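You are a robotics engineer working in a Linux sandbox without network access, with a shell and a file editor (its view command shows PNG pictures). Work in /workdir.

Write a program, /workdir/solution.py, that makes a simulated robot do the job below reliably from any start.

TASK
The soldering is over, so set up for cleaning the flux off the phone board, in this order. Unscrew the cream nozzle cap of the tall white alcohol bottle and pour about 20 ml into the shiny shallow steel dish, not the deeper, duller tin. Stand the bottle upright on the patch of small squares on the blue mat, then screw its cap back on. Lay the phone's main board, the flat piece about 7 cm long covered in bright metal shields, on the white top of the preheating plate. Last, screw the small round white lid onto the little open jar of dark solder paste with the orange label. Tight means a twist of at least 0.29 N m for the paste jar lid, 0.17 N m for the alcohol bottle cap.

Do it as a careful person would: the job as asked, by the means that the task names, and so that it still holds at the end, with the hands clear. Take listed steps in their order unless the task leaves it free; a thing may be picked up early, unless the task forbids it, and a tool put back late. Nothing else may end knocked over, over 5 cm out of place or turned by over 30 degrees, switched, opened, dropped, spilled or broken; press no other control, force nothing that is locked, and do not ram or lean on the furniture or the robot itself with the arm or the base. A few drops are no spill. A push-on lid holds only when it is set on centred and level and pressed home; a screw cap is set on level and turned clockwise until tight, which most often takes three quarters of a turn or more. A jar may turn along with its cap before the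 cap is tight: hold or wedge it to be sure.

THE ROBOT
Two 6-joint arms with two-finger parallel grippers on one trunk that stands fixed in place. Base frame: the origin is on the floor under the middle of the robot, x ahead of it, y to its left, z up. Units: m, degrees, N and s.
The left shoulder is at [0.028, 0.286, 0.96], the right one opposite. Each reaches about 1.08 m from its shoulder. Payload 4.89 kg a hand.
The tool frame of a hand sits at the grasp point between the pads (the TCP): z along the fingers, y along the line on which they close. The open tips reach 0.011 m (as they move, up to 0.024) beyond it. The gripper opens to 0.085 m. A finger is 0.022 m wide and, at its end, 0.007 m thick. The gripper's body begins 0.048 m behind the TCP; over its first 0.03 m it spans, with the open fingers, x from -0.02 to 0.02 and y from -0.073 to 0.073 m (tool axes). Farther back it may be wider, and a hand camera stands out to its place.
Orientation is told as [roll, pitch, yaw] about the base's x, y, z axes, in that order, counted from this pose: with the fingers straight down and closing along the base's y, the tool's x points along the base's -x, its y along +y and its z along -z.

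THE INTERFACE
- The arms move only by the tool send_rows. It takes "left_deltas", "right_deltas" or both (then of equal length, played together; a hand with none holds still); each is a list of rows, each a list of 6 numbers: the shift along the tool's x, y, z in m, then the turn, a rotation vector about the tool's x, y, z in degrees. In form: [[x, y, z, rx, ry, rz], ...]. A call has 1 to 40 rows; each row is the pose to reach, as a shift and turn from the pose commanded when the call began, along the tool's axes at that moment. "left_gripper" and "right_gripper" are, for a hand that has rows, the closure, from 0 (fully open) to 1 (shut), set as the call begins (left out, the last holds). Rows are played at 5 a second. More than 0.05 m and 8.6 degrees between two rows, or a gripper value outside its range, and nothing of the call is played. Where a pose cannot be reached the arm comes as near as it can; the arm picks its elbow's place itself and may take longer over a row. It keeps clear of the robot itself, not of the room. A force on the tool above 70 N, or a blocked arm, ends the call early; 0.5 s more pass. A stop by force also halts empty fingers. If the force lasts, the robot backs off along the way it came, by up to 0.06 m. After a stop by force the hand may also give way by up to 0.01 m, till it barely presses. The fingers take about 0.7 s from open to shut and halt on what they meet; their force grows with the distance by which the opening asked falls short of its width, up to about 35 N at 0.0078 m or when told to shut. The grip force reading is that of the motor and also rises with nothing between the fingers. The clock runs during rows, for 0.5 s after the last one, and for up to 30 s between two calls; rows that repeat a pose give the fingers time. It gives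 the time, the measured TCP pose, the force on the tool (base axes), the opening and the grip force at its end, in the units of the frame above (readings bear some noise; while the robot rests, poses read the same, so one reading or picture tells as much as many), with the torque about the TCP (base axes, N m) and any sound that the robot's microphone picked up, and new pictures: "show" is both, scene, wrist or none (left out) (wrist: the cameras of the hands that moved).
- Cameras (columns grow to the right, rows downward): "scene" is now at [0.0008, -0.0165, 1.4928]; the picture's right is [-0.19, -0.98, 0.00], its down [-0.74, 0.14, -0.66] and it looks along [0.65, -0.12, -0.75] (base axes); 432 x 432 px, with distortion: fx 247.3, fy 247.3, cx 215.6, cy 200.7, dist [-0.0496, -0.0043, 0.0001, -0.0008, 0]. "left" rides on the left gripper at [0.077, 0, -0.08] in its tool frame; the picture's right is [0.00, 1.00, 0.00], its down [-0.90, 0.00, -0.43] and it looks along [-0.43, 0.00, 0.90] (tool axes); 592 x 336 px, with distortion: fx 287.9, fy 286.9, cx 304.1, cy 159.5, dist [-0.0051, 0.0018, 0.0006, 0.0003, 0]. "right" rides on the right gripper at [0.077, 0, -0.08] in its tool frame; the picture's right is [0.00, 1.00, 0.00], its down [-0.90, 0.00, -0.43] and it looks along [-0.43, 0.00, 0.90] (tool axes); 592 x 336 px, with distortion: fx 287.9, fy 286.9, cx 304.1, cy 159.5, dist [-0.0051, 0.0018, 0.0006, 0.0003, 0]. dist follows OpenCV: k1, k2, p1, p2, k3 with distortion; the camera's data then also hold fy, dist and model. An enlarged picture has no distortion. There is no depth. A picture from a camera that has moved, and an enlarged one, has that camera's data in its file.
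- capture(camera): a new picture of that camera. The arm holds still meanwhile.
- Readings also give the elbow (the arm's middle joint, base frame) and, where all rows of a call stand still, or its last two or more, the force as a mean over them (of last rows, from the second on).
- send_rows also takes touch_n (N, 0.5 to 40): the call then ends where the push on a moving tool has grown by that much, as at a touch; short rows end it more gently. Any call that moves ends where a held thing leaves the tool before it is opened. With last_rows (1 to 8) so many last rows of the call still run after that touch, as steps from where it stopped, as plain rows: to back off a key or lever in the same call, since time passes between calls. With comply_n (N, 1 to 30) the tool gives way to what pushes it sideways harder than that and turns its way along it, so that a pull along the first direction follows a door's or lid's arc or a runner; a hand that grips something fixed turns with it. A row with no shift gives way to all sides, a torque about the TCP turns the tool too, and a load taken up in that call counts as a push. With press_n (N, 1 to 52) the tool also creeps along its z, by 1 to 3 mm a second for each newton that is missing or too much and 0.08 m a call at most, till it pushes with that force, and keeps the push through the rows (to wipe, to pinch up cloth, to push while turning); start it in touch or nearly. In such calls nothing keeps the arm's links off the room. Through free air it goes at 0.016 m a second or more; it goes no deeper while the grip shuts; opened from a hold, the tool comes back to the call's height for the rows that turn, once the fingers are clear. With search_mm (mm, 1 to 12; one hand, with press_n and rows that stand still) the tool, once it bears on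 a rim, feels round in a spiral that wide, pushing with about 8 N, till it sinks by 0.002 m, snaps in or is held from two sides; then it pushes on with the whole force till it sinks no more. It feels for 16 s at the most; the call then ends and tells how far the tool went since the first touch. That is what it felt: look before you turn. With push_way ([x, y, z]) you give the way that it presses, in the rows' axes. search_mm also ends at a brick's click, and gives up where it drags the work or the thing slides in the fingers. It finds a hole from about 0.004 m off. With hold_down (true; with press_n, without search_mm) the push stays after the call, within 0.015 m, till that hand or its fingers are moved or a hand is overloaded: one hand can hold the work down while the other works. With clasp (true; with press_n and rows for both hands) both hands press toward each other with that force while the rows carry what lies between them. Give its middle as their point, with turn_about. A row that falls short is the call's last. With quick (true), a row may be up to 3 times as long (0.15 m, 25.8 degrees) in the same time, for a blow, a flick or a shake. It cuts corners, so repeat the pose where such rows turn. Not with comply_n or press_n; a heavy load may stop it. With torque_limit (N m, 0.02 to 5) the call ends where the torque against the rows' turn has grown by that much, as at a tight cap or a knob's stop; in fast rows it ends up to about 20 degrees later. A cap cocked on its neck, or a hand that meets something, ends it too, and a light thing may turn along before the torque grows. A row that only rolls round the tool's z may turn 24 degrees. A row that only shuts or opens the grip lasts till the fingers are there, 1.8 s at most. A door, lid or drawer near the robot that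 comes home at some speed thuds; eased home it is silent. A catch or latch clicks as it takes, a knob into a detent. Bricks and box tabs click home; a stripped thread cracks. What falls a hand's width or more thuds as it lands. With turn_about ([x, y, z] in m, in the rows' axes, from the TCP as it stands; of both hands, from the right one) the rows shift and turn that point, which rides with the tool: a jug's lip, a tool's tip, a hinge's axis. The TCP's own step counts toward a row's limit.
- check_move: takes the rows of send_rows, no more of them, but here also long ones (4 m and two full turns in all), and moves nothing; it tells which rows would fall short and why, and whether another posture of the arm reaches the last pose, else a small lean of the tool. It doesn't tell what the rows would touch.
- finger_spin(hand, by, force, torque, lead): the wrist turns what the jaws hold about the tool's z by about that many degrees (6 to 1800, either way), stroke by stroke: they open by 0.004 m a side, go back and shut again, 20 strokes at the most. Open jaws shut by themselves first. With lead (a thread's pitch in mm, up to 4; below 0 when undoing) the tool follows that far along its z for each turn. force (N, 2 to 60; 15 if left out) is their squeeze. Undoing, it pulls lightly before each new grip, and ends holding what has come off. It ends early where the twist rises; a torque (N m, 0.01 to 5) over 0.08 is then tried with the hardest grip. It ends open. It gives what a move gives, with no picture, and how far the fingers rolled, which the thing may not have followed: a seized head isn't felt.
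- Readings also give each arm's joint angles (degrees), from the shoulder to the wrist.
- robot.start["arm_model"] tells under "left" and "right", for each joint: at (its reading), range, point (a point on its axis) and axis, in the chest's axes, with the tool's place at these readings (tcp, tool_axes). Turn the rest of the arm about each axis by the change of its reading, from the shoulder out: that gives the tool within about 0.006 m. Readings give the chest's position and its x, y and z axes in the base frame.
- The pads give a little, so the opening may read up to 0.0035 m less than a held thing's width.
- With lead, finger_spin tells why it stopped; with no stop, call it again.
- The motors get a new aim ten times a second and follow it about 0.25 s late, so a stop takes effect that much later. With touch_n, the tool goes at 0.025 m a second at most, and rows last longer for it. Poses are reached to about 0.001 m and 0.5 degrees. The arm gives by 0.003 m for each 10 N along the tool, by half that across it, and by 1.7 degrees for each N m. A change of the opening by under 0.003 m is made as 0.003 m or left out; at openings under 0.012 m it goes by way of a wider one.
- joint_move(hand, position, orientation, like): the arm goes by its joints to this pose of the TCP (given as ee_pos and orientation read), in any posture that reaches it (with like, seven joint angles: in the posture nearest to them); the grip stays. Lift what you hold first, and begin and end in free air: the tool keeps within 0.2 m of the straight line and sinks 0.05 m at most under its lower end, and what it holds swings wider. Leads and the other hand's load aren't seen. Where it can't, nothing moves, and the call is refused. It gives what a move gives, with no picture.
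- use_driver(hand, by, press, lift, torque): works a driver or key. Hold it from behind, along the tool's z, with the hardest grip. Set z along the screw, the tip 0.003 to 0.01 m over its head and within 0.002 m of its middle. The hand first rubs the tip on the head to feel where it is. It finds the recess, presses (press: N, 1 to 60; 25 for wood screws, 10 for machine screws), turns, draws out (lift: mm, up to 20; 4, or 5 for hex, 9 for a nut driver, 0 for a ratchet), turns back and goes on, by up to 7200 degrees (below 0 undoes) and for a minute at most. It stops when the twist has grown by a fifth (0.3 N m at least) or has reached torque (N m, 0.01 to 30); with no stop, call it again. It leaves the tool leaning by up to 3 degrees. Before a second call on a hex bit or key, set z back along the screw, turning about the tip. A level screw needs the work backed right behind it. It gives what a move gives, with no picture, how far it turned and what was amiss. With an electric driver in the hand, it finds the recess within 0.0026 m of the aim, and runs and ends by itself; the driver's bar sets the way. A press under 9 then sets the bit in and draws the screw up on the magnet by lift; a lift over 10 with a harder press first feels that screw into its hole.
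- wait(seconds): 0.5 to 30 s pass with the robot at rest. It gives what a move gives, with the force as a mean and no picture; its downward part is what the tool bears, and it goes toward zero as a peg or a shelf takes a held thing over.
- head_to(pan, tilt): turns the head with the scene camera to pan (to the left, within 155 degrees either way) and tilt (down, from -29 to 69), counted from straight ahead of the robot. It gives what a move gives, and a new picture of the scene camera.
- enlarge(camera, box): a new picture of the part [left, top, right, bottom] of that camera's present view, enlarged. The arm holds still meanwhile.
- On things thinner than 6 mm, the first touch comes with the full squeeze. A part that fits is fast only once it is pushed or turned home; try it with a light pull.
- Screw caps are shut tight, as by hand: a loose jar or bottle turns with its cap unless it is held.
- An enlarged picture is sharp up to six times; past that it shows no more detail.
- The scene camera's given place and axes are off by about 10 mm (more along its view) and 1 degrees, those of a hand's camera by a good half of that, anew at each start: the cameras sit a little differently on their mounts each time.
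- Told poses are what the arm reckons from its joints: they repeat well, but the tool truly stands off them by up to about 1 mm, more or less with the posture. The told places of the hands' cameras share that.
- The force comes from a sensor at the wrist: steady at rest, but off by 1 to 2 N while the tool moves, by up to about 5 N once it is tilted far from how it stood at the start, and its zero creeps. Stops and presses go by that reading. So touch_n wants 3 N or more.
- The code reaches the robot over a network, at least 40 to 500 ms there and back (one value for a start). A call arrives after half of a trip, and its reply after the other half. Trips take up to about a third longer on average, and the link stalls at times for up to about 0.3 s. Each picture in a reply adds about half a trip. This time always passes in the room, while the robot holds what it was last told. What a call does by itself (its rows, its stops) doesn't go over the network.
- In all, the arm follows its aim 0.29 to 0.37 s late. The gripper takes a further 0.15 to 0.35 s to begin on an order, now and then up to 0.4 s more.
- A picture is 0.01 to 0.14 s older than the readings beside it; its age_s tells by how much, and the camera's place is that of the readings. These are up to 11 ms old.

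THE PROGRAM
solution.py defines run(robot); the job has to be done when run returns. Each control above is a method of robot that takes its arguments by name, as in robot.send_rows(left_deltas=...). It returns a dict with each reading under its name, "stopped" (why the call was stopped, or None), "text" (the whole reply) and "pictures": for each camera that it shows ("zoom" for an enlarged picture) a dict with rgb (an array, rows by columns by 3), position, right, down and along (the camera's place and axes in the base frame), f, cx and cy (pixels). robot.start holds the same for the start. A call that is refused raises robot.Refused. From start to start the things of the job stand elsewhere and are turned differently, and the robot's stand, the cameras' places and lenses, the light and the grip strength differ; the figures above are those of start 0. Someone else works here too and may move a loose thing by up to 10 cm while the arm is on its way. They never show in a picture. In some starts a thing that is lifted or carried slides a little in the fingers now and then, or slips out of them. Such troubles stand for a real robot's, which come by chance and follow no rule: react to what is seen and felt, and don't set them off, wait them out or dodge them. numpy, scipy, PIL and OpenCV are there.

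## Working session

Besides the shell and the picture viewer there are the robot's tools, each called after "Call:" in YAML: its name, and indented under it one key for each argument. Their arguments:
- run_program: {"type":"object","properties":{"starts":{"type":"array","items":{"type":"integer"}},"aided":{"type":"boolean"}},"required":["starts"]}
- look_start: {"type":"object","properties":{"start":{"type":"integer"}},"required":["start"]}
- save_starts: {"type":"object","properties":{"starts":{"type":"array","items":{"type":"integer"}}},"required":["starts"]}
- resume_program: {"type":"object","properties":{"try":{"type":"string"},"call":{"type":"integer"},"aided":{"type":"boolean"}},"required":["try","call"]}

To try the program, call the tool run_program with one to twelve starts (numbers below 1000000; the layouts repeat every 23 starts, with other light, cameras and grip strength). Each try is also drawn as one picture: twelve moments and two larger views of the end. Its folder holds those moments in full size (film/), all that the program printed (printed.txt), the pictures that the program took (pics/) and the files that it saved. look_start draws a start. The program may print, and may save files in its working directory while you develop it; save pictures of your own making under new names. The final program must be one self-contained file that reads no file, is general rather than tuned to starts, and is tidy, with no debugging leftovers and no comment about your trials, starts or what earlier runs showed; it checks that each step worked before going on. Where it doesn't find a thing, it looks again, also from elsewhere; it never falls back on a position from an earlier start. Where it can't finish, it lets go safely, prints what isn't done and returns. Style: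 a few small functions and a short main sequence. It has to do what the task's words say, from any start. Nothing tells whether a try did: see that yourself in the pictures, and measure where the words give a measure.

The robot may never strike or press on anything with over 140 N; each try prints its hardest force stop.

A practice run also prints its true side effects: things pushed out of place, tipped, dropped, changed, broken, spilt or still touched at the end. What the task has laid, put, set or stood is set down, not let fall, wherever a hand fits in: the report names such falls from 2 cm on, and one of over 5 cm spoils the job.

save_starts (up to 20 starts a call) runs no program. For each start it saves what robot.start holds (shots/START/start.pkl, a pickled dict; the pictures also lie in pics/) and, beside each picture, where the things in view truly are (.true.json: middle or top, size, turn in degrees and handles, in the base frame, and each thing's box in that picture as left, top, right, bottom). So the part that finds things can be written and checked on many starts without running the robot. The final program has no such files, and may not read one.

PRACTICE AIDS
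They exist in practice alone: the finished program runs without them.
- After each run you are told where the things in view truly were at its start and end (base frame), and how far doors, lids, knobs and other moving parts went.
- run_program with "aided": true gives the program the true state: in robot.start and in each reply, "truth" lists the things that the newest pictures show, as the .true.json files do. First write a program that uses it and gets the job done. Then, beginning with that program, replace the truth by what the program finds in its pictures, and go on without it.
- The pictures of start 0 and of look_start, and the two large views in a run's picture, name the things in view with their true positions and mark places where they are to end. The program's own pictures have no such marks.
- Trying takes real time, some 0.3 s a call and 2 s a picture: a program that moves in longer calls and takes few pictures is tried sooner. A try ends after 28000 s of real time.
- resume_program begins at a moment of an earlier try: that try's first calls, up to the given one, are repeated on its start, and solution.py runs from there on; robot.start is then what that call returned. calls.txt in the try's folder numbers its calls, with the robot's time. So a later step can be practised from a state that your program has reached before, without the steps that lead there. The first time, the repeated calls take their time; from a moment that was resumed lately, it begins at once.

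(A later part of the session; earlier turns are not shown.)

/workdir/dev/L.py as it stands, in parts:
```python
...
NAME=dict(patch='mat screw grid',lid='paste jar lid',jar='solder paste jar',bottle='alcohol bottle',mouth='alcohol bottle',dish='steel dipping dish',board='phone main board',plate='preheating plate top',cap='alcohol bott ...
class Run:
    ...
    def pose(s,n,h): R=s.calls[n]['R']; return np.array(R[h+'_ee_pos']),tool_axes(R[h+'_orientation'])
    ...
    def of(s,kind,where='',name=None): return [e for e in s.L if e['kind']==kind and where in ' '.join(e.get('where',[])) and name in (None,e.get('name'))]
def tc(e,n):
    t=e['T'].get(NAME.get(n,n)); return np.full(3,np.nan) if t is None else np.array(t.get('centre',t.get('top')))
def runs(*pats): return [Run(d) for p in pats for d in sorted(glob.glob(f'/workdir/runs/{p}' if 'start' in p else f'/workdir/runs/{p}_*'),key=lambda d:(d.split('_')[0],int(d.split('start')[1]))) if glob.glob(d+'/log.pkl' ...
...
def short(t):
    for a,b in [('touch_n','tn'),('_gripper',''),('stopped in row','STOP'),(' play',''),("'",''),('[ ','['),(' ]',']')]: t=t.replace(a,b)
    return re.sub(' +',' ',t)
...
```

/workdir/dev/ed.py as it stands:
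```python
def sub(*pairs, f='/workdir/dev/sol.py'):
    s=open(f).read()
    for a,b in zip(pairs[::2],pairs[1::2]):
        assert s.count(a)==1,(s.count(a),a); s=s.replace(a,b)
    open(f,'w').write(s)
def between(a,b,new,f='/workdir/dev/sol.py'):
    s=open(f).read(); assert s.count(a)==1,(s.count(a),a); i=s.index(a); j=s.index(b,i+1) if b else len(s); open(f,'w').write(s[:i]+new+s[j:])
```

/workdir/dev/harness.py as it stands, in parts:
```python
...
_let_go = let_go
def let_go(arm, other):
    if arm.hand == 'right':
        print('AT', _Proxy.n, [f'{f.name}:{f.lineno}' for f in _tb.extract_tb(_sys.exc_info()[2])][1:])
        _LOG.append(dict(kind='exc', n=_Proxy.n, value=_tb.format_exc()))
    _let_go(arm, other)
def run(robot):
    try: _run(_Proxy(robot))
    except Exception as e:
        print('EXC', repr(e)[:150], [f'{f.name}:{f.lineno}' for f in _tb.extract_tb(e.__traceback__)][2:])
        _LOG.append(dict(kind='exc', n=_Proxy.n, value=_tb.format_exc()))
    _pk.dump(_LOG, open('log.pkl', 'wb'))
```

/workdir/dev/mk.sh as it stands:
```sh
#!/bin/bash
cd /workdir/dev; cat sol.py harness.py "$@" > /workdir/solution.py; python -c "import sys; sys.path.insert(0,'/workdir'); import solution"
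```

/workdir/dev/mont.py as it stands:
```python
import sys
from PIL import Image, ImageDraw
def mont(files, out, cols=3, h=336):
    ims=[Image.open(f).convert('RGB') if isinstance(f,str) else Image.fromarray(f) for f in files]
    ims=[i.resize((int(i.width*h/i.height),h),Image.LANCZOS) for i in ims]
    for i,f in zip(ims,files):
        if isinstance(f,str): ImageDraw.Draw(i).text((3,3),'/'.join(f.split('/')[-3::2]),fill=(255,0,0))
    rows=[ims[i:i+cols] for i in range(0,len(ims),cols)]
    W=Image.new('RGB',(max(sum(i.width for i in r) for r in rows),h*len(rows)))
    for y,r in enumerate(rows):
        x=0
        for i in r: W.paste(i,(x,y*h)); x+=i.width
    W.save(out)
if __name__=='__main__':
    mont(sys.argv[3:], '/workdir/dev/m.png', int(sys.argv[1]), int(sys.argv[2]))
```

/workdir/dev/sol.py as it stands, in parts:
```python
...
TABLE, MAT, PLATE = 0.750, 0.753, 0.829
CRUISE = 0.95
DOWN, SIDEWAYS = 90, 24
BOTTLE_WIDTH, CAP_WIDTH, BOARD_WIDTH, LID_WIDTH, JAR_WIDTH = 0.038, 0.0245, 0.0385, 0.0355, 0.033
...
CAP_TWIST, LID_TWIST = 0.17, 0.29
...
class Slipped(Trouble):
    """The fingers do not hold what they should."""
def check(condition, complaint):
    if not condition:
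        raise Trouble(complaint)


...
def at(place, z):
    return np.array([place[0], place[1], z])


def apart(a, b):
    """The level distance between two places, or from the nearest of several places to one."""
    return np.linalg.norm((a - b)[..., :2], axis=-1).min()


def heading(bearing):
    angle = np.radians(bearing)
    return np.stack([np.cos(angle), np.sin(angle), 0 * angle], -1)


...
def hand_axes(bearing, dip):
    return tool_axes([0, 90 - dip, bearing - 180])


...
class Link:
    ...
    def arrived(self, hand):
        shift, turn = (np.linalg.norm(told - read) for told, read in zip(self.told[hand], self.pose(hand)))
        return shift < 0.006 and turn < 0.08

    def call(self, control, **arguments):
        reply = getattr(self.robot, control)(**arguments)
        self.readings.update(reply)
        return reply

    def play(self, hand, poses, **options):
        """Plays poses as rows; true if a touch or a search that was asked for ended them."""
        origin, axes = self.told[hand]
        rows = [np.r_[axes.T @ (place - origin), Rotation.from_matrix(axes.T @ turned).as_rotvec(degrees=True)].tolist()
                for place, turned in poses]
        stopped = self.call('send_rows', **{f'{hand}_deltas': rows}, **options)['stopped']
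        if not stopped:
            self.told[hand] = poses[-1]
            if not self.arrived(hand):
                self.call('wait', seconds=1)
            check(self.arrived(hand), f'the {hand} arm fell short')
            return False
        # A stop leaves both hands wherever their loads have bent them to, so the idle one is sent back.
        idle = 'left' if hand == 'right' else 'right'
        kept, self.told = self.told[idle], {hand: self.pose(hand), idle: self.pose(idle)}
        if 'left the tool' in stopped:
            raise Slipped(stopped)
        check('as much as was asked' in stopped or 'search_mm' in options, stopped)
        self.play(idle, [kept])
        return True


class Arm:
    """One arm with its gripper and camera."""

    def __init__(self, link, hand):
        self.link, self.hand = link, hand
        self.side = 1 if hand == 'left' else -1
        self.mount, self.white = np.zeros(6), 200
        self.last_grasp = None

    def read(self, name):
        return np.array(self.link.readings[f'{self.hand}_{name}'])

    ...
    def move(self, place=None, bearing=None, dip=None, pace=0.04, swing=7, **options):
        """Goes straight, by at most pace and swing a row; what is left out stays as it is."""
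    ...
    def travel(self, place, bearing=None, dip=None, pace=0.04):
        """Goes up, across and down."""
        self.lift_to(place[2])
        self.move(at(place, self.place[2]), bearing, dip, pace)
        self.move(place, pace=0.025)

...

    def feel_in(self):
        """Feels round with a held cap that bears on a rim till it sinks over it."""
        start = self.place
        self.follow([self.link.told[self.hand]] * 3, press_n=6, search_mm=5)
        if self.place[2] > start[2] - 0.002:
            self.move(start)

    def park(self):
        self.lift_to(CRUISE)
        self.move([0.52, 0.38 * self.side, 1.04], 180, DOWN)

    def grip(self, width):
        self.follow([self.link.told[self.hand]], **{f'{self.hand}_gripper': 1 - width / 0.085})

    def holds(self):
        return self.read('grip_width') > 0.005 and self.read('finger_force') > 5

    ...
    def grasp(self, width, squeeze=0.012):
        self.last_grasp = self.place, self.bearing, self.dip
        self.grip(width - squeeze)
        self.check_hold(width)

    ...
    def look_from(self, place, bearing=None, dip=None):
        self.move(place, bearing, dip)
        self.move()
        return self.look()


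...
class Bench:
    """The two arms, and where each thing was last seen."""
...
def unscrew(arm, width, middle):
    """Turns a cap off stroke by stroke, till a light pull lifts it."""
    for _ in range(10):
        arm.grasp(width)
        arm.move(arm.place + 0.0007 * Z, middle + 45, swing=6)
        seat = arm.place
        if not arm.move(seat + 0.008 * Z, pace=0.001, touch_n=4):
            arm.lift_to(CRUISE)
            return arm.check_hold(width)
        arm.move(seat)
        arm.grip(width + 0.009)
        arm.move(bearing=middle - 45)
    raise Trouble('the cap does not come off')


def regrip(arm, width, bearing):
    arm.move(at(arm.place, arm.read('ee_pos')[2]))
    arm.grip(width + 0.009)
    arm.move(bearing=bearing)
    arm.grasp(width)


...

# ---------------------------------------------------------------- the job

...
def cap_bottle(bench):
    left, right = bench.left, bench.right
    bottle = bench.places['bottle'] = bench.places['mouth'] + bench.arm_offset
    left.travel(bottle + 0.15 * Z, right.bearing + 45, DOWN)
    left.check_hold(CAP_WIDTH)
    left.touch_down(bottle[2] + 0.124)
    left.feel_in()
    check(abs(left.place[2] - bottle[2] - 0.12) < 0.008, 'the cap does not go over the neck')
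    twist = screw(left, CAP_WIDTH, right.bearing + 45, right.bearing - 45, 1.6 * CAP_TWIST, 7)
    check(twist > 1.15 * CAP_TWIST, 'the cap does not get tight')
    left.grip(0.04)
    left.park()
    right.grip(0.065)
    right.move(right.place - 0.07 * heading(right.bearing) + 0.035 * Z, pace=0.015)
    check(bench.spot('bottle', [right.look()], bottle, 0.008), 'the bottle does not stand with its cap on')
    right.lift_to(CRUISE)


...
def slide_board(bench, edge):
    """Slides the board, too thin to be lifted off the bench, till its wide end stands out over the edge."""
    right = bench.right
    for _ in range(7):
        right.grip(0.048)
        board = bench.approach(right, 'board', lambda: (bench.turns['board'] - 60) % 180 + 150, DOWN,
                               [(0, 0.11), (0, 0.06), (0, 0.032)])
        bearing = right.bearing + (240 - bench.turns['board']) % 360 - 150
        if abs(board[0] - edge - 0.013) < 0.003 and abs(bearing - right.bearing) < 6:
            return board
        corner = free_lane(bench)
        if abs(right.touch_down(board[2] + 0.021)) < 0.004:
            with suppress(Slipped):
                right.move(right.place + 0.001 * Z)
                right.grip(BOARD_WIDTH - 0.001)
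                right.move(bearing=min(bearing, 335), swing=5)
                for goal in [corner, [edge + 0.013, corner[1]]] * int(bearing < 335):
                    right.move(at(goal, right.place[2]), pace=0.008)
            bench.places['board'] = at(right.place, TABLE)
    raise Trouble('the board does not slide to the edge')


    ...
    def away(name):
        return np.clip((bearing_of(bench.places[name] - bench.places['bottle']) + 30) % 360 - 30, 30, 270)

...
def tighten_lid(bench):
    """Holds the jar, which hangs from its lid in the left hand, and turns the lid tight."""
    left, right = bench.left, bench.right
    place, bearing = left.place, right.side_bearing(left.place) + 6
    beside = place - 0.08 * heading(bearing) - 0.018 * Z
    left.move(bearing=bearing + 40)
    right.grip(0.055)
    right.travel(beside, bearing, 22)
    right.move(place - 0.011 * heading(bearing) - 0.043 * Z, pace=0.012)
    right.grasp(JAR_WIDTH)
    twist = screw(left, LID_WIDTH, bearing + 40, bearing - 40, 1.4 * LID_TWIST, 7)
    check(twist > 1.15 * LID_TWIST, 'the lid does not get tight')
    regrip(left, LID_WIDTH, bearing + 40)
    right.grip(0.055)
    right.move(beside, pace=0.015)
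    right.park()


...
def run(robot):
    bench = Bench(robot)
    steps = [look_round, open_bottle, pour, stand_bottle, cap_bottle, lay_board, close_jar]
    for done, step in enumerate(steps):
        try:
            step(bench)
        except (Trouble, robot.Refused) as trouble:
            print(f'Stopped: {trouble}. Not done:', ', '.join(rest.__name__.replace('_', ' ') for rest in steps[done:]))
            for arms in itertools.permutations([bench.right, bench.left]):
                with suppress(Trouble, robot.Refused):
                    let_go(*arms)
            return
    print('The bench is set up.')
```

```bash
cd /workdir/dev; python - <<'E'
from L import *
for r in runs('028_start81','028_start89','028_start85'):
    print(r.id)
    e=r.of('call','feel_in')[0]; print(e['stopped'],e['extra'])
    last=None
    for n,e in r.calls.items():
        b=e['fresh'].get(NAME['cap'])
        if b and e['name']!='send_rows' and n>40:
            P,A=r.pose(n,'left'); q=A.T@(b['centre']-P)*1000
            if last is None or np.linalg.norm(q-last)>1: print('  ',n,e['where'][0],q,b.get('tilt'),e['R']['left_grip_width'])
            last=q
    print('  last',n)
print()
for r in runs('028','027'):
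    c=r.of('call','cap_bottle')
    if not c: continue
    td=[e for e in c if 'touch_down' in ' '.join(e['where']) and 'left_deltas' in e['args']][-1]
    fi=r.of('call','feel_in')[0]; u=r.of('call','unscrew'); 
    s=r.of('search','open_bottle','bottle')[-1]; m=r.of('search','open_bottle','mouth')[-1]; m2=r.of('search','stand_bottle','mouth')[-1]
    P=np.array(td['left_ee_pos'])
    print(r.id[2:],'capseen',(s['found'][:2]-tc(s,'cap')[:2])*1000,'m1',(m['found'][:2]-tc(m,'bottle')[:2])*1000,'moved',(tc(m,'bottle')-tc(s,'bottle'))[:2]*1000,'m2',(m2['found'][:2]-tc(m2,'bottle')[:2])*1000,'tcp-b',(P-tc(m2,'bottle'))[:2]*1000,'z %.1f'%(P[2]*1000-753),'feel',(fi['left_ee_pos']-P)*1000,'%.0fs'%(fi['t']-td['t']),'off z %.1f'%(1000*(u[-3]['left_ee_pos'][2]-s['found'][2])))
E
```

```text
028_start81
None ["left joints allow a turn about the tool's z of: [150.0, -190.0]", 'the left tool went since the first touch: [0.0019, -0.0025, 0.0002]']
   44 open_bottle:558 [  69.6 -445.8  175.8] 0 0.0853
   54 open_bottle:559 [ -1.2   0.5 105. ] 0 0.0363
   56 open_bottle:559 [-0.6 -0.8 50. ] 0 0.0363
   58 open_bottle:559 [-0.4 -0.9  5.1] 0 0.0363
   86 open_bottle:562 [ 0.6 -0.1  3.1] 1 0.0239
   95 pour:617 [0.9 0.4 4.3] 66 0.0239
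   97 pour:617 [1.3 0.2 3.1] 66 0.0239
   117 pour:618 [1.3 0.3 3. ] 66 0.0239
   127 pour:618 [1.7 0.3 4. ] 66 0.0239
   129 pour:618 [1.3 0.2 3.1] 66 0.0239
  last 161
028_start89
stopped in row 3 (left hand): it sank and bears again, or is held from two sides; the commanded pose is now the measured one ["left joints allow a turn about the tool's z of: [150.0, -200.0]", 'the left tool went since the first touch: [-0.0027, -0.0005, 0.0]', 'stopped in row 3 (left hand): it sank and bears again, or is held from two sides; the commanded pose is now the measured one']
   44 open_bottle:558 [  23.7 -310.4  175.7] 0 0.0853
   54 open_bottle:559 [ -0.2  -0.7 104.8] 0 0.0365
   56 open_bottle:559 [-0.2  0.6 50.2] 0 0.0365
   58 open_bottle:559 [-0.1 -0.   5.1] 0 0.0365
   86 open_bottle:562 [-0.2 -1.  12.3] 5 0.0244
   134 stand_bottle:638 [ 0.  -1.  12.1] 5 0.0244
  last 171
028_start85
None ["left joints allow a turn about the tool's z of: [150.0, -190.0]", 'the left tool went since the first touch: [0.0013, -0.0032, 0.0003]']
   44 open_bottle:558 [ -19.7 -366.4  174.3] 0 0.0853
   54 open_bottle:559 [ -0.6   1.4 104.8] 0 0.0364
   56 open_bottle:559 [ 1.7  0.7 50. ] 0 0.0364
   58 open_bottle:559 [ 1.  -0.2  5.2] 0 0.0364
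   86 open_bottle:562 [1.1 0.5 3.9] 0 0.0247
   99 pour:618 [ 0.  -0.3  4.2] 66 0.0247
   101 pour:618 [ 0.9 -0.3  3.7] 66 0.0247
   150 stand_bottle:650 [ 0.8 -0.3  3.2] 1 0.0247
   167 cap_bottle:663 [5.2 4.3 1.3] 1 0.0335
  last 177

8_start69 capseen [ 0.1 -0.1] m1 [-0.6  0.3] moved [0. 0.] m2 [-0.9 -0.2] tcp-b [-0.6 -0.3] z 122.3 feel [ 0.  -0.3  0. ] 18s off z 122.4
8_start70 capseen [-0.5 -1.1] m1 [ 0.1 -0.7] moved [0. 0.] m2 [ 1.3 -0.6] tcp-b [ 1.  -0.7] z 122.6 feel [-0.3  0.2 -0.2] 18s off z 122.6
8_start72 capseen [-0.2  0.7] m1 [ 0.5 -0.4] moved [0. 0.] m2 [-0.4  0.3] tcp-b [-1.6  1.5] z 122.5 feel [-2.1  1.4  0. ] 7s off z 122.8
8_start73 capseen [ 0.6 -0.3] m1 [-0.5 -0.1] moved [1. 1.] m2 [0.1 0.5] tcp-b [ 0.1 -0.1] z 122.3 feel [ 2.7 -0.1  0.1] 7s off z 122.9
8_start75 capseen [ 0.  -0.2] m1 [ 0.5 -0.3] moved [0. 0.] m2 [1.6 0.3] tcp-b [0.4 0.3] z 122.5 feel [-2.6 -3.6  0.2] 12s off z 122.9
8_start81 capseen [ 0.3 -0.3] m1 [0.6 0.1] moved [1. 0.] m2 [ 0.7 -0.3] tcp-b [-0.6 -1.1] z 129.0 feel [ 2.5 -2.1 -7. ] 19s off z 122.6
8_start83 capseen [ 0.5 -0.2] m1 [0.5 0.3] moved [1. 0.] m2 [ 0.5 -0.9] tcp-b [-0.5 -1.5] z 126.1 feel [ 1.8  0.5 -8. ] 6s off z 123.4
8_start85 capseen [-0.6 -0.7] m1 [0.9 0.6] moved [-1.  0.] m2 [0.6 0.2] tcp-b [ 0.3 -1. ] z 122.4 feel [ 1.4 -3.2  0.1] 19s off z 122.4
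8_start86 capseen [-0.3 -0.1] m1 [-1.6  1.6] moved [1. 0.] m2 [-1.1  1.3] tcp-b [-0.2 -0.7] z 122.3 feel [ 0.6 -2.8  0.5] 9s off z 122.6
8_start88 capseen [-0.1 -0.6] m1 [-0.1  0.6] moved [ 0. -1.] m2 [ 0.  -0.2] tcp-b [-0.7 -0.6] z 122.0 feel [ 0.7 -2.5  0.5] 9s off z 122.2
8_start89 capseen [-0.2 -0.5] m1 [ 0.4 -1.1] moved [0. 0.] m2 [ 0.9 -0.7] tcp-b [-0.4  0. ] z 131.2 feel [-2.4 -0.6  0.3] 7s off z 123.2
8_start91 capseen [0.1 0.3] m1 [0.2 0.9] moved [0. 0.] m2 [ 0.9 -0.1] tcp-b [ 0.9 -0.7] z 120.8 feel [-0.9 -2.3  0.1] 8s off z 123.3
7_start5 capseen [1.  0.5] m1 [0.6 0. ] moved [0. 0.] m2 [ 0.  -0.1] tcp-b [-0.1  0.5] z 122.5 feel [-1.9  1.   0.4] 7s off z 122.5
7_start7 capseen [ 0.1 -0.1] m1 [-0. -1.] moved [0. 1.] m2 [-0.1  0.1] tcp-b [ 0.3 -0.8] z 122.7 feel [-0.3 -3.   0.3] 8s off z 122.7
7_start10 capseen [-0.2 -0.3] m1 [0.5 0.6] moved [0. 0.] m2 [0.6 0. ] tcp-b [ 0.6 -0.5] z 121.8 feel [-0.3 -2.   0.3] 8s off z 122.5
7_start11 capseen [0.3 0.6] m1 [ 0.3 -0.3] moved [0. 1.] m2 [ 0.3 -0.1] tcp-b [0.4 0.1] z 122.6 feel [-0.9 -1.7  0.2] 9s off z 123.0
7_start13 capseen [-0.3 -0.8] m1 [-0.2  0.7] moved [-1.  0.] m2 [-0.7  1.2] tcp-b [ 0.7 -0.2] z 122.1 feel [-1.4 -0.2  0.1] 9s off z 122.8
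7_start14 capseen [-0.  -0.7] m1 [-0.2  0.2] moved [0. 0.] m2 [ 0.3 -0.8] tcp-b [ 0.8 -1.1] z 121.7 feel [-1.6  1.6 -0.3] 7s off z 122.3
7_start15 capseen [-0.5  0. ] m1 [ 0.  -0.3] moved [ 0. -1.] m2 [-0.1 -0.7] tcp-b [-0.8  0.5] z 116.5 feel [-2.7 -1.3  0.6] 6s off z 122.6
```

```bash
cd /workdir/dev; cat > tw.py <<'E'
from L import *
for r in runs(*sys.argv[1:]):
    o=[]
    for w in ('unscrew','cap_bottle','start_lid','tighten_lid'):
        c=[e for e in r.of('call',w) if 'screw' in ' '.join(e['where']) and 'left_deltas' in e['args']]
        if not c: continue
        a=sum(e['args']['left_deltas'][0][5] for e in c if e['left_finger_force']>8)
        o.append(f"{w[:5]} {a:.0f}° Tz {max(abs(e['left_torque'][2]) for e in c):.2f} dz {1000*(c[-1]['left_ee_pos'][2]-c[0]['left_ee_pos'][2]):.1f} F {max(np.hypot(*e['left_force'][:2]) for e in c):.0f}/{max(e['left_force'][2] for e in c):.0f}")
    lv=[e['value'] for e in r.L if e['kind']=='level']
    print(r.id[2:],'%.1f ml'%((lv[-1]-lv[0])*3420) if lv else '',*o,sep=' | ')
E
python tw.py 028 027
```

```text
8_start69 | 21.9 ml | unscr -360° Tz 0.04 dz 79.4 F 1/3 | cap_b 260° Tz 0.27 dz -8.1 F 4/12 | start 180° Tz 0.04 dz -0.8 F 3/6 | tight 130° Tz 0.48 dz -2.4 F 2/6
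8_start70 | 18.8 ml | unscr -270° Tz 0.05 dz 79.9 F 4/2 | cap_b 265° Tz 0.30 dz -7.7 F 4/12 | start 180° Tz 0.05 dz 0.0 F 3/6 | tight 135° Tz 0.40 dz -2.6 F 2/6
8_start72 | 19.5 ml | unscr -270° Tz 0.03 dz 80.1 F 5/2 | cap_b 265° Tz 0.30 dz -2.0 F 4/5 | start 180° Tz 0.05 dz 1.1 F 2/6 | tight 150° Tz 0.53 dz -1.0 F 4/5
8_start73 | 19.5 ml | unscr -360° Tz 0.03 dz 80.1 F 5/4 | cap_b 270° Tz 0.32 dz -2.4 F 3/6 | start 180° Tz 0.04 dz -1.1 F 2/5 | tight 135° Tz 0.43 dz -2.1 F 2/5
8_start75 | 20.5 ml | unscr -360° Tz 0.02 dz 79.8 F 2/3 | cap_b 265° Tz 0.30 dz -2.7 F 4/5 | start 180° Tz 0.05 dz -0.7 F 3/5 | tight 140° Tz 0.47 dz -2.5 F 4/6
8_start81 | 20.2 ml | unscr -360° Tz 0.03 dz 80.0 F 3/1
8_start83 | 19.5 ml | unscr -360° Tz 0.04 dz 79.9 F 6/3 | cap_b 265° Tz 0.30 dz -2.0 F 4/7 | start 180° Tz 0.03 dz -1.1 F 3/6 | tight 130° Tz 0.44 dz -2.6 F 2/5
8_start85 | 19.8 ml | unscr -360° Tz 0.03 dz 80.3 F 4/2 | cap_b 90° Tz 0.03 dz -3.1 F 9/12
8_start86 | 19.2 ml | unscr -450° Tz 0.04 dz 79.5 F 7/2 | cap_b 265° Tz 0.30 dz -4.8 F 4/7 | start 180° Tz 0.03 dz -0.7 F 3/5 | tight 135° Tz 0.42 dz -2.0 F 2/6
8_start88 | 19.2 ml | unscr -360° Tz 0.03 dz 79.5 F 2/3 | cap_b 265° Tz 0.29 dz -3.1 F 2/6 | start 180° Tz 0.04 dz -0.8 F 3/6 | tight 130° Tz 0.43 dz -2.3 F 2/6
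8_start89 | 20.2 ml | unscr -360° Tz 0.03 dz 80.0 F 4/2
8_start91 | 19.8 ml | unscr -360° Tz 0.05 dz 80.9 F 4/2 | cap_b 265° Tz 0.28 dz -3.0 F 5/7 | start 180° Tz 0.04 dz -1.0 F 3/5 | tight 140° Tz 0.42 dz -2.8 F 4/7
7_start3 | 0.0 ml | unscr -720° Tz 0.07 dz 79.5 F 10/2
7_start5 | 20.5 ml | unscr -270° Tz 0.03 dz 79.5 F 3/2 | cap_b 265° Tz 0.32 dz -2.8 F 3/5 | start 180° Tz 0.06 dz -1.0 F 2/5 | tight 135° Tz 0.46 dz -2.7 F 2/6
7_start6 | 0.0 ml | unscr -360° Tz 0.05 dz 80.2 F 3/1
7_start7 | 19.5 ml | unscr -360° Tz 0.04 dz 79.7 F 3/2 | cap_b 265° Tz 0.30 dz -3.1 F 4/6 | start 180° Tz 0.03 dz -1.7 F 3/6 | tight 135° Tz 0.45 dz -2.3 F 3/6
7_start10 | 21.5 ml | unscr -360° Tz 0.03 dz 80.1 F 6/2 | cap_b 265° Tz 0.31 dz -3.1 F 4/6 | start 180° Tz 0.05 dz -1.3 F 3/5 | tight 135° Tz 0.47 dz -2.4 F 2/5
7_start11 | 18.8 ml | unscr -360° Tz 0.03 dz 79.9 F 4/3 | cap_b 265° Tz 0.29 dz -1.8 F 3/6 | start 180° Tz 0.05 dz 0.6 F 3/6 | tight 160° Tz 0.47 dz -4.3 F 5/8
7_start13 | 18.8 ml | unscr -360° Tz 0.04 dz 79.8 F 3/2 | cap_b 265° Tz 0.27 dz -2.5 F 4/5 | start 180° Tz 0.03 dz -0.3 F 4/6 | tight 140° Tz 0.42 dz -2.3 F 5/5
7_start14 | 20.9 ml | unscr -360° Tz 0.05 dz 80.0 F 4/2 | cap_b 265° Tz 0.28 dz -1.7 F 3/6 | start 180° Tz 0.03 dz -0.5 F 3/6
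7_start15 | 19.5 ml | unscr -360° Tz 0.02 dz 79.5 F 3/2 | cap_b 255° Tz 0.31 dz -2.9 F 3/5 | start 180° Tz 0.05 dz -1.9 F 3/5 | tight 130° Tz 0.47 dz -2.9 F 1/6
7_start16 | 0.0 ml | unscr -360° Tz 0.03 dz 79.9 F 7/2
7_start18 | 0.0 ml | unscr -360° Tz 0.03 dz 79.6 F 3/3
7_start21 | -0.3 ml | unscr -450° Tz 0.03 dz 79.1 F 7/1
```

```bash
cd /workdir/dev; python - <<'E'
from ed import *
between("    def feel_in(self):","    def park",'''    def feel_in(self):
        """Feels round with a held cap till it has sunk over the neck, and ends in a light touch."""
        start = self.place
        self.link.call('send_rows', **{f'{self.hand}_deltas': [[0] * 6] * 3}, press_n=6, search_mm=5)
        self.link.resume(self.hand)
        check(self.move(self.place - 0.006 * Z, pace=0.001, touch_n=3), 'the cap does not bear on the neck')
        self.move(at(start, self.place[2]))

''')
between("    def play(self, hand, poses","class Arm:",'''    def resume(self, hand):
        """A stop leaves both hands wherever their loads have bent them to, so the idle one is sent back."""
        idle = 'left' if hand == 'right' else 'right'
        self.told[hand] = self.pose(hand)
        if self.readings['stopped']:
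            kept, self.told[idle] = self.told[idle], self.pose(idle)
            self.play(idle, [kept])

    def play(self, hand, poses, **options):
        """Plays poses as rows; true if a touch that was asked for ended them."""
        origin, axes = self.told[hand]
        rows = [np.r_[axes.T @ (place - origin), Rotation.from_matrix(axes.T @ turned).as_rotvec(degrees=True)].tolist()
                for place, turned in poses]
        stopped = self.call('send_rows', **{f'{hand}_deltas': rows}, **options)['stopped']
        if not stopped:
            self.told[hand] = poses[-1]
            if not self.arrived(hand):
                self.call('wait', seconds=1)
            check(self.arrived(hand), f'the {hand} arm fell short')
            return False
        self.resume(hand)
        if 'left the tool' in stopped:
            raise Slipped(stopped)
        check('as much as was asked' in stopped, stopped)
        return True


''')
between("def regrip(","# ---------------------------------------------------------------- the job",'''def regrip(arm, width, bearing, place=None):
    arm.move(at(arm.place, arm.read('ee_pos')[2]))
    arm.grip(width + 0.009)
    arm.move(place, bearing)
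    arm.grasp(width)


def screw(arm, width, first, last, twist, strokes):
    """Turns a cap down in strokes from one bearing to another, up to a twist; gives the twist and the turn made."""
    slack, felt, turned = arm.read('torque')[2], 0, 0
    for stroke in range(strokes):
        if stroke:
            regrip(arm, width, first)
        while arm.bearing > last + 1 and felt < twist:
            step = min(15 if felt < 0.08 else 5, arm.bearing - last)
            arm.move(at(arm.place, arm.read('ee_pos')[2] - 0.002), arm.bearing - step, swing=5)
            felt, turned = max(felt, arm.read('torque')[2] - slack), turned + step
        if felt >= twist:
            break
    return felt, turned


''')
sub("""    check(abs(left.place[2] - bottle[2] - 0.12) < 0.008, 'the cap does not go over the neck')
    twist = screw(left, CAP_WIDTH, right.bearing + 45, right.bearing - 45, 1.6 * CAP_TWIST, 7)
    check(twist > 1.15 * CAP_TWIST, 'the cap does not get tight')
""","""    regrip(left, CAP_WIDTH, right.bearing + 45, at(left.place, bottle[2] + 0.1225))
    twist, turned = screw(left, CAP_WIDTH, right.bearing + 45, right.bearing - 45, 1.6 * CAP_TWIST, 7)
    check(twist > 1.15 * CAP_TWIST and turned > 150, 'the cap does not screw down tight')
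""",
"twist = screw(left, LID_WIDTH, bearing + 40","twist, _ = screw(left, LID_WIDTH, bearing + 40",
"beside = place - 0.08 * heading(bearing) - 0.018 * Z","beside = place - 0.1 * heading(bearing) - 0.01 * Z")
between("def let_go(arm, other):","def run(robot)",'''def let_go(arm):
    """Sets what the hand carries down where it took it, and takes the hand away."""
    if arm.holds() and not arm.move(arm.place - 0.005 * Z, pace=0.001, touch_n=4):
        place, bearing, dip = arm.last_grasp
        if apart(arm.place, place) > 0.01:
            arm.move(arm.place + 0.04 * Z, dip=dip)
            arm.travel(at(place, CRUISE), bearing)
        arm.move(at(arm.place, TABLE + 0.014), pace=0.005, touch_n=5)
    arm.grip(min(arm.read('grip_width') + 0.02, 0.085))
    arm.move(arm.place - 0.12 * hand_axes(arm.bearing, arm.dip)[:, 2], pace=0.015)
    arm.park()


''')
sub("""            for arms in itertools.permutations([bench.right, bench.left]):
                with suppress(Trouble, robot.Refused):
                    let_go(*arms)""","""            for arm in (bench.right, bench.left):
                with suppress(Trouble, robot.Refused):
                    let_go(arm)""")
sub("def let_go(arm, other):","def let_go(arm):","_let_go(arm, other)","_let_go(arm)",f='harness.py')
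E
./mk.sh; python L.py 028_start91 210 244 board | grep -v "?" | grep -v "look r" | cut -c1-140 | awk 'NR<9 || NR>34'
```

```text
028_start91
210 t369 lay_board:736 r [452.4 -2.3 771.6] [ 0. 0. 119.2] F[-0.2 0. 1.7] Tz 0.0 w48.1/0.0 {tn: 4} STOP 14 (rig
211 t370 lay_board:736 l [519.8 380.6 1040.3] [-0.3 0. 0.] F[-0.8 0.3 -0.3] Tz -0.06 w40.5/0.1 
212 t371 lay_board:736 r [452.5 -2.3 772.5] [ 0. 0. 119.2] F[0.2 0.1 0.6] Tz -0.01 w48.1/0.1 
213 t373 lay_board:736 r [452.5 -1.6 774.4] [ 0. 0. 119.2] F[-0.1 0.3 0.5] Tz -0.01 w37.5/0.1 {right: 0.56} STOP 1 (righ
214 t375 lay_board:736 r [452.6 -1.6 774.5] [-0.1 0. 119.2] F[-0.3 0.3 0.4] Tz -0.03 w47.6/0.1 {right: 0.44} 
215 t376 lay_board:736 r [452.5 -1.7 860.6] [-0.1 0. 119.2] F[0. -0.1 0.] Tz -0.01 w47.6/0.1 
216 t378 lay_board:736 r [452.7 -1.6 860.2] [-0.1 0. 119.2] F[0. -0.3 0.] Tz 0.0 w47.6/0.0 
243 t413 lay_board:736 r [434.2 -12.3 774.] [ 0.1 0.2 119.1] F[0. -0.5 1.5] Tz 0.01 w37.3/0.2 {right: 0.56} STOP 1 (righ
244 t415 lay_board:736 r [434.3 -12.4 774.1] [ 0.1 0.1 119.1] F[0. -0.2 0.5] Tz 0.01 w48.3/0.1 {right: 0.44} 
```

```bash
cd /workdir/dev; cat > pb.py <<'E'
from L import *
for r in runs(*sys.argv[1:]):
    c=r.of('call','slide_board'); o=[]
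    for e in c:
        if abs(e['args'].get('right_gripper',0)-.56)<.02:
            n=e['n']; a=r.calls[n-1]['R']; t=r.calls[n-3]['R']; P,A=r.pose(n-1,'right'); b=e['T'][NAME['board']]
            nx=next((f for k,f in r.calls.items() if k>n and f['name']=='capture'),e)
            o.append(short(f"  {n} Ft{t['right_force'][2]} z{P[2]*1000:.1f}>{e['right_ee_pos'][2]*1000:.1f} roll{a['right_orientation'][:2]} off{(A.T@(b['centre']-P))[:2]*1000} w{e['right_grip_width']*1000:.1f}/{e['right_finger_force']} Fz{e['right_force'][2]-a['right_force'][2]:.1f} {'STOP' if e['stopped'] else ''} mv{(tc(nx,'board')-b['centre'])[:2]*1000}"))
    print(r.id); print(*o,sep='\n')
E
python pb.py 028; python - <<'E'
from L import *
r=runs('028_start91')[0]; print(r.calls[213]['extra'])
E
```

```text
028_start69
 210 Ft0.9 z772.1>772.6 roll[0.1, 0.2] off[-2.3 -1.1] w38.5/1.7 Fz1.3 mv[-4. -1.]
 226 Ft1.1 z772.0>772.5 roll[0.0, -0.1] off[-1.6 0.5] w38.5/2.5 Fz1.7 mv[-151. 1.]
028_start70
 205 Ft0.9 z771.8>772.3 roll[-0.2, -0.2] off[-1.5 -1.1] w38.4/2.4 Fz1.6 mv[-135. 0.]
028_start72
 204 Ft0.2 z772.4>772.9 roll[-0.1, -0.2] off[0.2 0.6] w38.7/1.2 Fz1.5 mv[-63. -1.]
028_start73
 215 Ft1.6 z772.3>773.5 roll[0.1, -0.2] off[-1.1 -0.5] w37.2/25.7 Fz2.7 mv[-3. 0.]
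 231 Ft1.5 z772.3>772.8 roll[0.2, -0.2] off[-1.9 -0.1] w38.4/2.6 Fz1.2 mv[-3. -3.]
 247 Ft1.4 z772.2>772.6 roll[0.0, 0.2] off[-1. 0.3] w38.4/0.9 Fz1.0 mv[-131. -10.]
 265 Ft1.7 z772.4>772.8 roll[-0.3, 0.0] off[-0.8 0.7] w38.4/2.8 Fz1.5 mv[-8. -1.]
028_start75
 211 Ft0.3 z772.6>773.1 roll[0.2, -0.2] off[-0.3 0.2] w38.4/1.5 Fz1.4 mv[-176. 0.]
028_start81

028_start83
 213 Ft0.7 z772.2>772.7 roll[0.1, 0.0] off[-3. 0.5] w38.4/1.3 Fz1.4 mv[-4. -3.]
 229 Ft0.2 z772.1>772.6 roll[0.0, 0.0] off[-0.2 0.9] w38.4/2.7 Fz1.4 mv[-125. -2.]
028_start85

028_start86
 220 Ft1.0 z772.3>773.0 roll[0.0, -0.2] off[-0.6 -0.9] w38.4/2.7 Fz1.4 mv[-1. -2.]
 236 Ft0.9 z772.6>773.0 roll[0.3, 0.1] off[-1. 0.7] w38.4/1.1 Fz1.3 mv[-86. -1.]
028_start88
 213 Ft0.7 z772.3>772.8 roll[-0.4, 0.0] off[-2.3 -0.5] w38.4/1.0 Fz2.0 mv[-2. -2.]
 229 Ft0.9 z772.5>773.1 roll[0.1, -0.2] off[-0.6 0.6] w38.9/3.8 Fz1.7 mv[-121. 0.]
028_start89

028_start91
 213 Ft1.7 z772.5>774.4 roll[0.0, 0.0] off[-0.9 9.2] w37.5/0.1 Fz-0.1 STOP mv[0. 0.]
 228 Ft1.3 z772.7>774.5 roll[0.0, 0.0] off[-1. 12.] w38.0/0.1 Fz0.2 STOP mv[0. 0.]
 243 Ft0.8 z772.5>774.0 roll[0.0, 0.0] off[-0.2 0.4] w37.3/0.2 Fz1.1 STOP mv[0. 0.]
 258 Ft0.9 z772.5>773.2 roll[0.0, 0.1] off[-0.5 0.6] w38.4/2.7 Fz1.3 mv[-21. -1.]
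["right joints allow a turn about the tool's z of: [260.0, -90.0]", 'stopped in row 1 (right hand): the held thing left the tool; the commanded pose is now the measured one']
```

```bash
cd /workdir/dev; cat > x6.py <<'E'

def _run(robot):
    bench = Bench(robot); right = bench.right; link = right.link
    bench.left.park(); right.park(); right.look_from([0.5, -0.1, 1.04])
    def B():
        t = [t for t in link.readings['truth'] if t['name'] == 'phone main board'][0]
        return at(t['centre'], TABLE), t['yaw']
    home, yaw0 = B(); rng = np.random.default_rng(0); out = {}
    b0 = (yaw0 - 60) % 180 + 150
    for k in range(48):
        lift, pre, sq = [(1, 48, 1), (0, 48, 1), (0.3, 43, 1), (-0.7, 43, 1), (1, 48, 0.5), (1.6, 48, 1)][k % 6]
        board, yaw = B(); right.grip(pre / 1000)
        bearing = b0 + (yaw - yaw0 + 180) % 360 - 180
        right.travel(board + 0.025 * Z + np.r_[rng.normal(0, 0.0006, 2), 0], bearing + rng.normal(0, 1), DOWN)
        right.move(at(right.place, TABLE + 0.012), pace=0.001, touch_n=4)
        right.move(right.place + lift / 1000 * Z)
        res = 'P'
        with suppress(Slipped):
            right.grip(BOARD_WIDTH - sq / 1000); res = 'D'
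            goal = at(home + 0.02 * heading(k * 130), right.place[2])
            right.move(goal, b0, pace=0.008)
            res = '.' if apart(B()[0], goal) < 0.004 else 'x'
        out[lift, pre, sq] = out.get((lift, pre, sq), '') + res
    print(b0, out)
E
./mk.sh x6.py
```

```text
(no output)
```

Call:
run_program:
  starts: [91,114,89,69]
  aided: true

```text
start 91: the program ran to its end; ended at 565 s after 436 calls; force stops 0; side effects: main board is still touched; picture: runs/029_start91/film.png
truly, at the start (base frame, m): alcohol bottle middle [0.461, -0.159, 0.803], turned 68.0 degrees; steel dipping dish middle [0.641, 0.016, 0.764], turned -156.0 degrees; mat screw grid top [0.549, 0.124, 0.753], turned -90.0 degrees; phone main board middle [0.452, -0.003, 0.751], turned -152.0 degrees; preheating plate top top [0.805, -0.11, 0.829], turned -90.0 degrees; solder paste jar middle [0.617, 0.123, 0.768], turned -82.0 degrees; phone battery middle [0.567, 0.27, 0.76], turned -91.0 degrees; opened phone middle [0.579, 0.268, 0.757], turned -91.0 degrees; marker pen middle [0.653, 0.222, 0.757], turned -1.0 degrees; paste jar lid middle [0.52, 0.19, 0.757], turned -90.0 degrees; marker pen cap middle [0.653, 0.272, 0.757], turned -1.0 degrees; scrap tin middle [0.655, -0.21, 0.768], turned -90.0 degrees; purple screwdriver middle [0.671, 0.253, 0.757], turned 2.0 degrees; tweezers arm middle [0.677, 0.261, 0.757], turned to -0.0 degrees (shut 0.0, open 3.0); scrap shield middle [0.655, -0.224, 0.755], turned 0.0 degrees; vibration motor middle [0.631, 0.307, 0.754], turned -90.0 degrees
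truly, at the end (base frame, m): alcohol bottle middle [0.461, -0.159, 0.803], turned 68.0 degrees; steel dipping dish middle [0.641, 0.016, 0.764], turned -156.0 degrees; mat screw grid top [0.549, 0.124, 0.753], turned -90.0 degrees; phone main board middle [0.471, -0.006, 0.751], turned -152.0 degrees; preheating plate top top [0.805, -0.11, 0.829], turned -90.0 degrees; solder paste jar middle [0.617, 0.123, 0.768], turned -82.0 degrees; alcohol bottle cap middle [0.461, -0.159, 0.865], turned 68.0 degrees; paste jar lid middle [0.52, 0.19, 0.757], turned -90.0 degrees; stencil case middle [0.462, 0.25, 0.754], turned -90.0 degrees; plastic pry pick middle [0.495, 0.25, 0.753], turned -90.0 degrees; scrap tin middle [0.655, -0.21, 0.768], turned -90.0 degrees; plate temperature dial middle [0.72, -0.134, 0.779], turned to 0.0 degrees (shut 0.0, open 270.0); flux syringe middle [0.512, 0.328, 0.762], turned 118.0 degrees; marker pen middle [0.653, 0.222, 0.757], turned -1.0 degrees; used wick piece middle [0.501, 0.386, 0.753], turned -90.0 degrees; grey screwdriver middle [0.479, 0.343, 0.761], turned 125.0 degrees
truly, parts that move: tweezers arm turns from 0 (shut) to 3 (open) degrees: -0 at the start, -0 to -0 on the way, -0 at the end; preheating plate switch turns from 0 (shut) to 44 (open) degrees: -0 at the start, -0 to -0 on the way, -0 at the end; plate temperature dial turns from 0 (shut) to 270 (open) degrees: 0 at the start, 0 to 0 on the way, 0 at the end
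298.0 {(1, 48, 1): '........', (0, 48, 1): '........', (0.3, 43, 1): '........', (-0.7, 43, 1): 'PPP...P.', (1, 48, 0.5): '........', (1.6, 48, 1): '........'}

start 114: the program ran to its end; ended at 601 s after 436 calls; force stops 0; side effects: main board is still touched; picture: runs/029_start114/film.png
truly, at the start (base frame, m): alcohol bottle middle [0.461, -0.159, 0.803], turned 68.0 degrees; steel dipping dish middle [0.641, 0.016, 0.764], turned -156.0 degrees; mat screw grid top [0.549, 0.124, 0.753], turned -90.0 degrees; phone main board middle [0.452, -0.003, 0.751], turned -152.0 degrees; preheating plate top top [0.805, -0.11, 0.829], turned -90.0 degrees; solder paste jar middle [0.617, 0.123, 0.768], turned -82.0 degrees; preheating plate switch middle [0.717, -0.19, 0.775], turned to -0.0 degrees (shut 0.0, open 44.0); scrap tin middle [0.655, -0.21, 0.768], turned -90.0 degrees; scrap shield middle [0.655, -0.224, 0.755], turned 0.0 degrees; scrap shield middle [0.667, -0.203, 0.755], turned 120.0 degrees; scrap shield middle [0.643, -0.203, 0.755], turned -120.0 degrees; plate temperature dial middle [0.72, -0.134, 0.779], turned to 0.0 degrees (shut 0.0, open 270.0); alcohol bottle cap middle [0.461, -0.159, 0.865], turned 68.0 degrees; preheating plate middle [0.804, -0.11, 0.789], turned -90.0 degrees; paste jar lid middle [0.52, 0.19, 0.757], turned -90.0 degrees; phone battery middle [0.567, 0.27, 0.76], turned -91.0 degrees
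truly, at the end (base frame, m): alcohol bottle middle [0.461, -0.159, 0.803], turned 68.0 degrees; steel dipping dish middle [0.641, 0.016, 0.764], turned -156.0 degrees; mat screw grid top [0.549, 0.124, 0.753], turned -90.0 degrees; phone main board middle [0.472, -0.008, 0.751], turned -153.0 degrees; preheating plate top top [0.805, -0.11, 0.829], turned -90.0 degrees; solder paste jar middle [0.617, 0.123, 0.768], turned -82.0 degrees; alcohol bottle cap middle [0.461, -0.159, 0.865], turned 68.0 degrees; paste jar lid middle [0.52, 0.19, 0.757], turned -90.0 degrees; stencil case middle [0.462, 0.25, 0.754], turned -90.0 degrees; plastic pry pick middle [0.495, 0.25, 0.753], turned -90.0 degrees; scrap tin middle [0.655, -0.21, 0.768], turned -90.0 degrees; plate temperature dial middle [0.72, -0.134, 0.779], turned to 0.0 degrees (shut 0.0, open 270.0); flux syringe middle [0.512, 0.328, 0.762], turned 118.0 degrees; scrap shield middle [0.655, -0.224, 0.755], turned 0.0 degrees; used wick piece middle [0.501, 0.386, 0.753], turned -90.0 degrees; crumpled tissue middle [0.55, 0.44, 0.76]
truly, parts that move: preheating plate switch turns from 0 (shut) to 44 (open) degrees: -0 at the start, -0 to -0 on the way, -0 at the end; plate temperature dial turns from 0 (shut) to 270 (open) degrees: 0 at the start, 0 to 0 on the way, 0 at the end
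298.0 {(1, 48, 1): 'x..x....', (0, 48, 1): '....P...', (0.3, 43, 1): '........', (-0.7, 43, 1): '.P......', (1, 48, 0.5): '......P.', (1.6, 48, 1): '...D....'}

start 89: the program ran to its end; ended at 580 s after 434 calls; force stops 0; side effects: main board is still touched; picture: runs/029_start89/film.png
truly, at the start (base frame, m): alcohol bottle middle [0.495, 0.069, 0.803], turned -172.0 degrees; steel dipping dish middle [0.617, 0.03, 0.764], turned -141.0 degrees; mat screw grid top [0.549, 0.174, 0.753], turned -90.0 degrees; phone main board middle [0.5, -0.143, 0.751], turned -58.0 degrees; preheating plate top top [0.805, -0.06, 0.829], turned -90.0 degrees; solder paste jar middle [0.436, 0.146, 0.768], turned -5.0 degrees; scrap tin middle [0.655, -0.16, 0.768], turned -90.0 degrees; preheating plate switch middle [0.717, -0.14, 0.775], turned to -0.0 degrees (shut 0.0, open 44.0); scrap shield middle [0.643, -0.153, 0.755], turned -120.0 degrees; scrap shield middle [0.655, -0.174, 0.755], turned 0.0 degrees; alcohol bottle cap middle [0.495, 0.069, 0.865], turned -172.0 degrees; scrap shield middle [0.667, -0.153, 0.755], turned 120.0 degrees; plate temperature dial middle [0.72, -0.084, 0.779], turned to 0.0 degrees (shut 0.0, open 270.0); phone battery middle [0.567, 0.32, 0.76], turned -91.0 degrees; paste jar lid middle [0.52, 0.24, 0.757], turned -90.0 degrees; plastic pry pick middle [0.495, 0.3, 0.753], turned -90.0 degrees
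truly, at the end (base frame, m): alcohol bottle middle [0.495, 0.069, 0.803], turned -172.0 degrees; steel dipping dish middle [0.617, 0.03, 0.764], turned -141.0 degrees; mat screw grid top [0.549, 0.174, 0.753], turned -90.0 degrees; phone main board middle [0.519, -0.146, 0.751], turned -58.0 degrees; preheating plate top top [0.805, -0.06, 0.829], turned -90.0 degrees; solder paste jar middle [0.436, 0.146, 0.768], turned -5.0 degrees; scrap tin middle [0.655, -0.16, 0.768], turned -90.0 degrees; scrap shield middle [0.655, -0.174, 0.755], turned 0.0 degrees; preheating plate switch middle [0.717, -0.14, 0.775], turned to -0.0 degrees (shut 0.0, open 44.0); plate temperature dial middle [0.72, -0.084, 0.779], turned to 0.0 degrees (shut 0.0, open 270.0); alcohol bottle cap middle [0.495, 0.069, 0.865], turned -172.0 degrees; flux syringe middle [0.512, 0.378, 0.762], turned 118.0 degrees; flux syringe cap middle [0.479, 0.36, 0.762], turned 118.0 degrees; grey screwdriver middle [0.479, 0.393, 0.761], turned 125.0 degrees; earpiece speaker middle [0.504, 0.348, 0.754], turned -89.0 degrees; phone battery middle [0.567, 0.32, 0.76], turned -91.0 degrees
truly, parts that move: preheating plate switch turns from 0 (shut) to 44 (open) degrees: -0 at the start, -0 to -0 on the way, -0 at the end; plate temperature dial turns from 0 (shut) to 270 (open) degrees: 0 at the start, 0 to 0 on the way, 0 at the end
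212.0 {(1, 48, 1): 'x.......', (0, 48, 1): '...xP...', (0.3, 43, 1): '........', (-0.7, 43, 1): 'PPPPP...', (1, 48, 0.5): '..x.....', (1.6, 48, 1): '....D...'}

start 69: the program ran to its end; ended at 554 s after 435 calls; force stops 0; side effects: main board is still touched; picture: runs/029_start69/film.png
truly, at the start (base frame, m): alcohol bottle middle [0.468, -0.113, 0.803], turned 81.0 degrees; steel dipping dish middle [0.625, -0.109, 0.764], turned -157.0 degrees; mat screw grid top [0.549, 0.074, 0.753], turned -90.0 degrees; phone main board middle [0.57, -0.258, 0.751], turned -22.0 degrees; preheating plate top top [0.805, -0.16, 0.829], turned -90.0 degrees; solder paste jar middle [0.532, 0.082, 0.768], turned -82.0 degrees; preheating plate switch middle [0.717, -0.24, 0.775], turned to -0.0 degrees (shut 0.0, open 44.0); phone battery middle [0.567, 0.22, 0.76], turned -91.0 degrees; scrap tin middle [0.655, -0.26, 0.768], turned -90.0 degrees; opened phone middle [0.579, 0.218, 0.757], turned -91.0 degrees; scrap shield middle [0.655, -0.274, 0.755], turned 0.0 degrees; marker pen cap middle [0.653, 0.222, 0.757], turned -1.0 degrees; scrap shield middle [0.667, -0.253, 0.755], turned 120.0 degrees; marker pen middle [0.653, 0.172, 0.757], turned -1.0 degrees; scrap shield middle [0.643, -0.253, 0.755], turned -120.0 degrees; paste jar lid middle [0.52, 0.14, 0.757], turned -90.0 degrees
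truly, at the end (base frame, m): alcohol bottle middle [0.468, -0.113, 0.803], turned 81.0 degrees; steel dipping dish middle [0.625, -0.109, 0.764], turned -157.0 degrees; mat screw grid top [0.549, 0.074, 0.753], turned -90.0 degrees; phone main board middle [0.59, -0.262, 0.751], turned -23.0 degrees; preheating plate top top [0.805, -0.16, 0.829], turned -90.0 degrees; solder paste jar middle [0.532, 0.082, 0.768], turned -82.0 degrees; scrap tin middle [0.661, -0.261, 0.768], turned -87.0 degrees; scrap shield middle [0.662, -0.275, 0.755], turned 3.0 degrees; preheating plate switch middle [0.717, -0.24, 0.775], turned to -0.0 degrees (shut 0.0, open 44.0); plate temperature dial middle [0.72, -0.184, 0.779], turned to 0.0 degrees (shut 0.0, open 270.0); alcohol bottle cap middle [0.468, -0.113, 0.865], turned 81.0 degrees; preheating plate middle [0.804, -0.16, 0.789], turned -90.0 degrees; focus knob middle [0.611, 0.624, 0.965], turned to -0.2 degrees (shut -300.0, open 300.0); crumpled tissue middle [0.55, 0.39, 0.76]; toothbrush middle [0.475, 0.367, 0.758], turned 129.0 degrees; steel spatula middle [0.558, 0.357, 0.755], turned 128.0 degrees
truly, parts that move: preheating plate switch turns from 0 (shut) to 44 (open) degrees: -0 at the start, -0 to -0 on the way, -0 at the end; focus knob turns from -300 (shut) to 300 (open) degrees: -0.2 at the start, -0.2 to -0.2 on the way, -0.2 at the end; plate temperature dial turns from 0 (shut) to 270 (open) degrees: 0 at the start, 0 to 0 on the way, 0 at the end
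248.0 {(1, 48, 1): 'x...P...', (0, 48, 1): '..D.....', (0.3, 43, 1): '...x....', (-0.7, 43, 1): '........', (1, 48, 0.5): '........', (1.6, 48, 1): '........'}
```

```bash
cd /workdir/dev; python - <<'E'
from ed import *
sub("""                right.grip(BOARD_WIDTH - 0.001)
""","""                right.grip(BOARD_WIDTH + 0.004)
                right.grip(BOARD_WIDTH - 0.0008)
""","""    for _ in range(7):
        right.grip(0.048)""","""    for _ in range(10):
        right.grip(0.048)""")
E
./mk.sh
```

```text
(no output)
```

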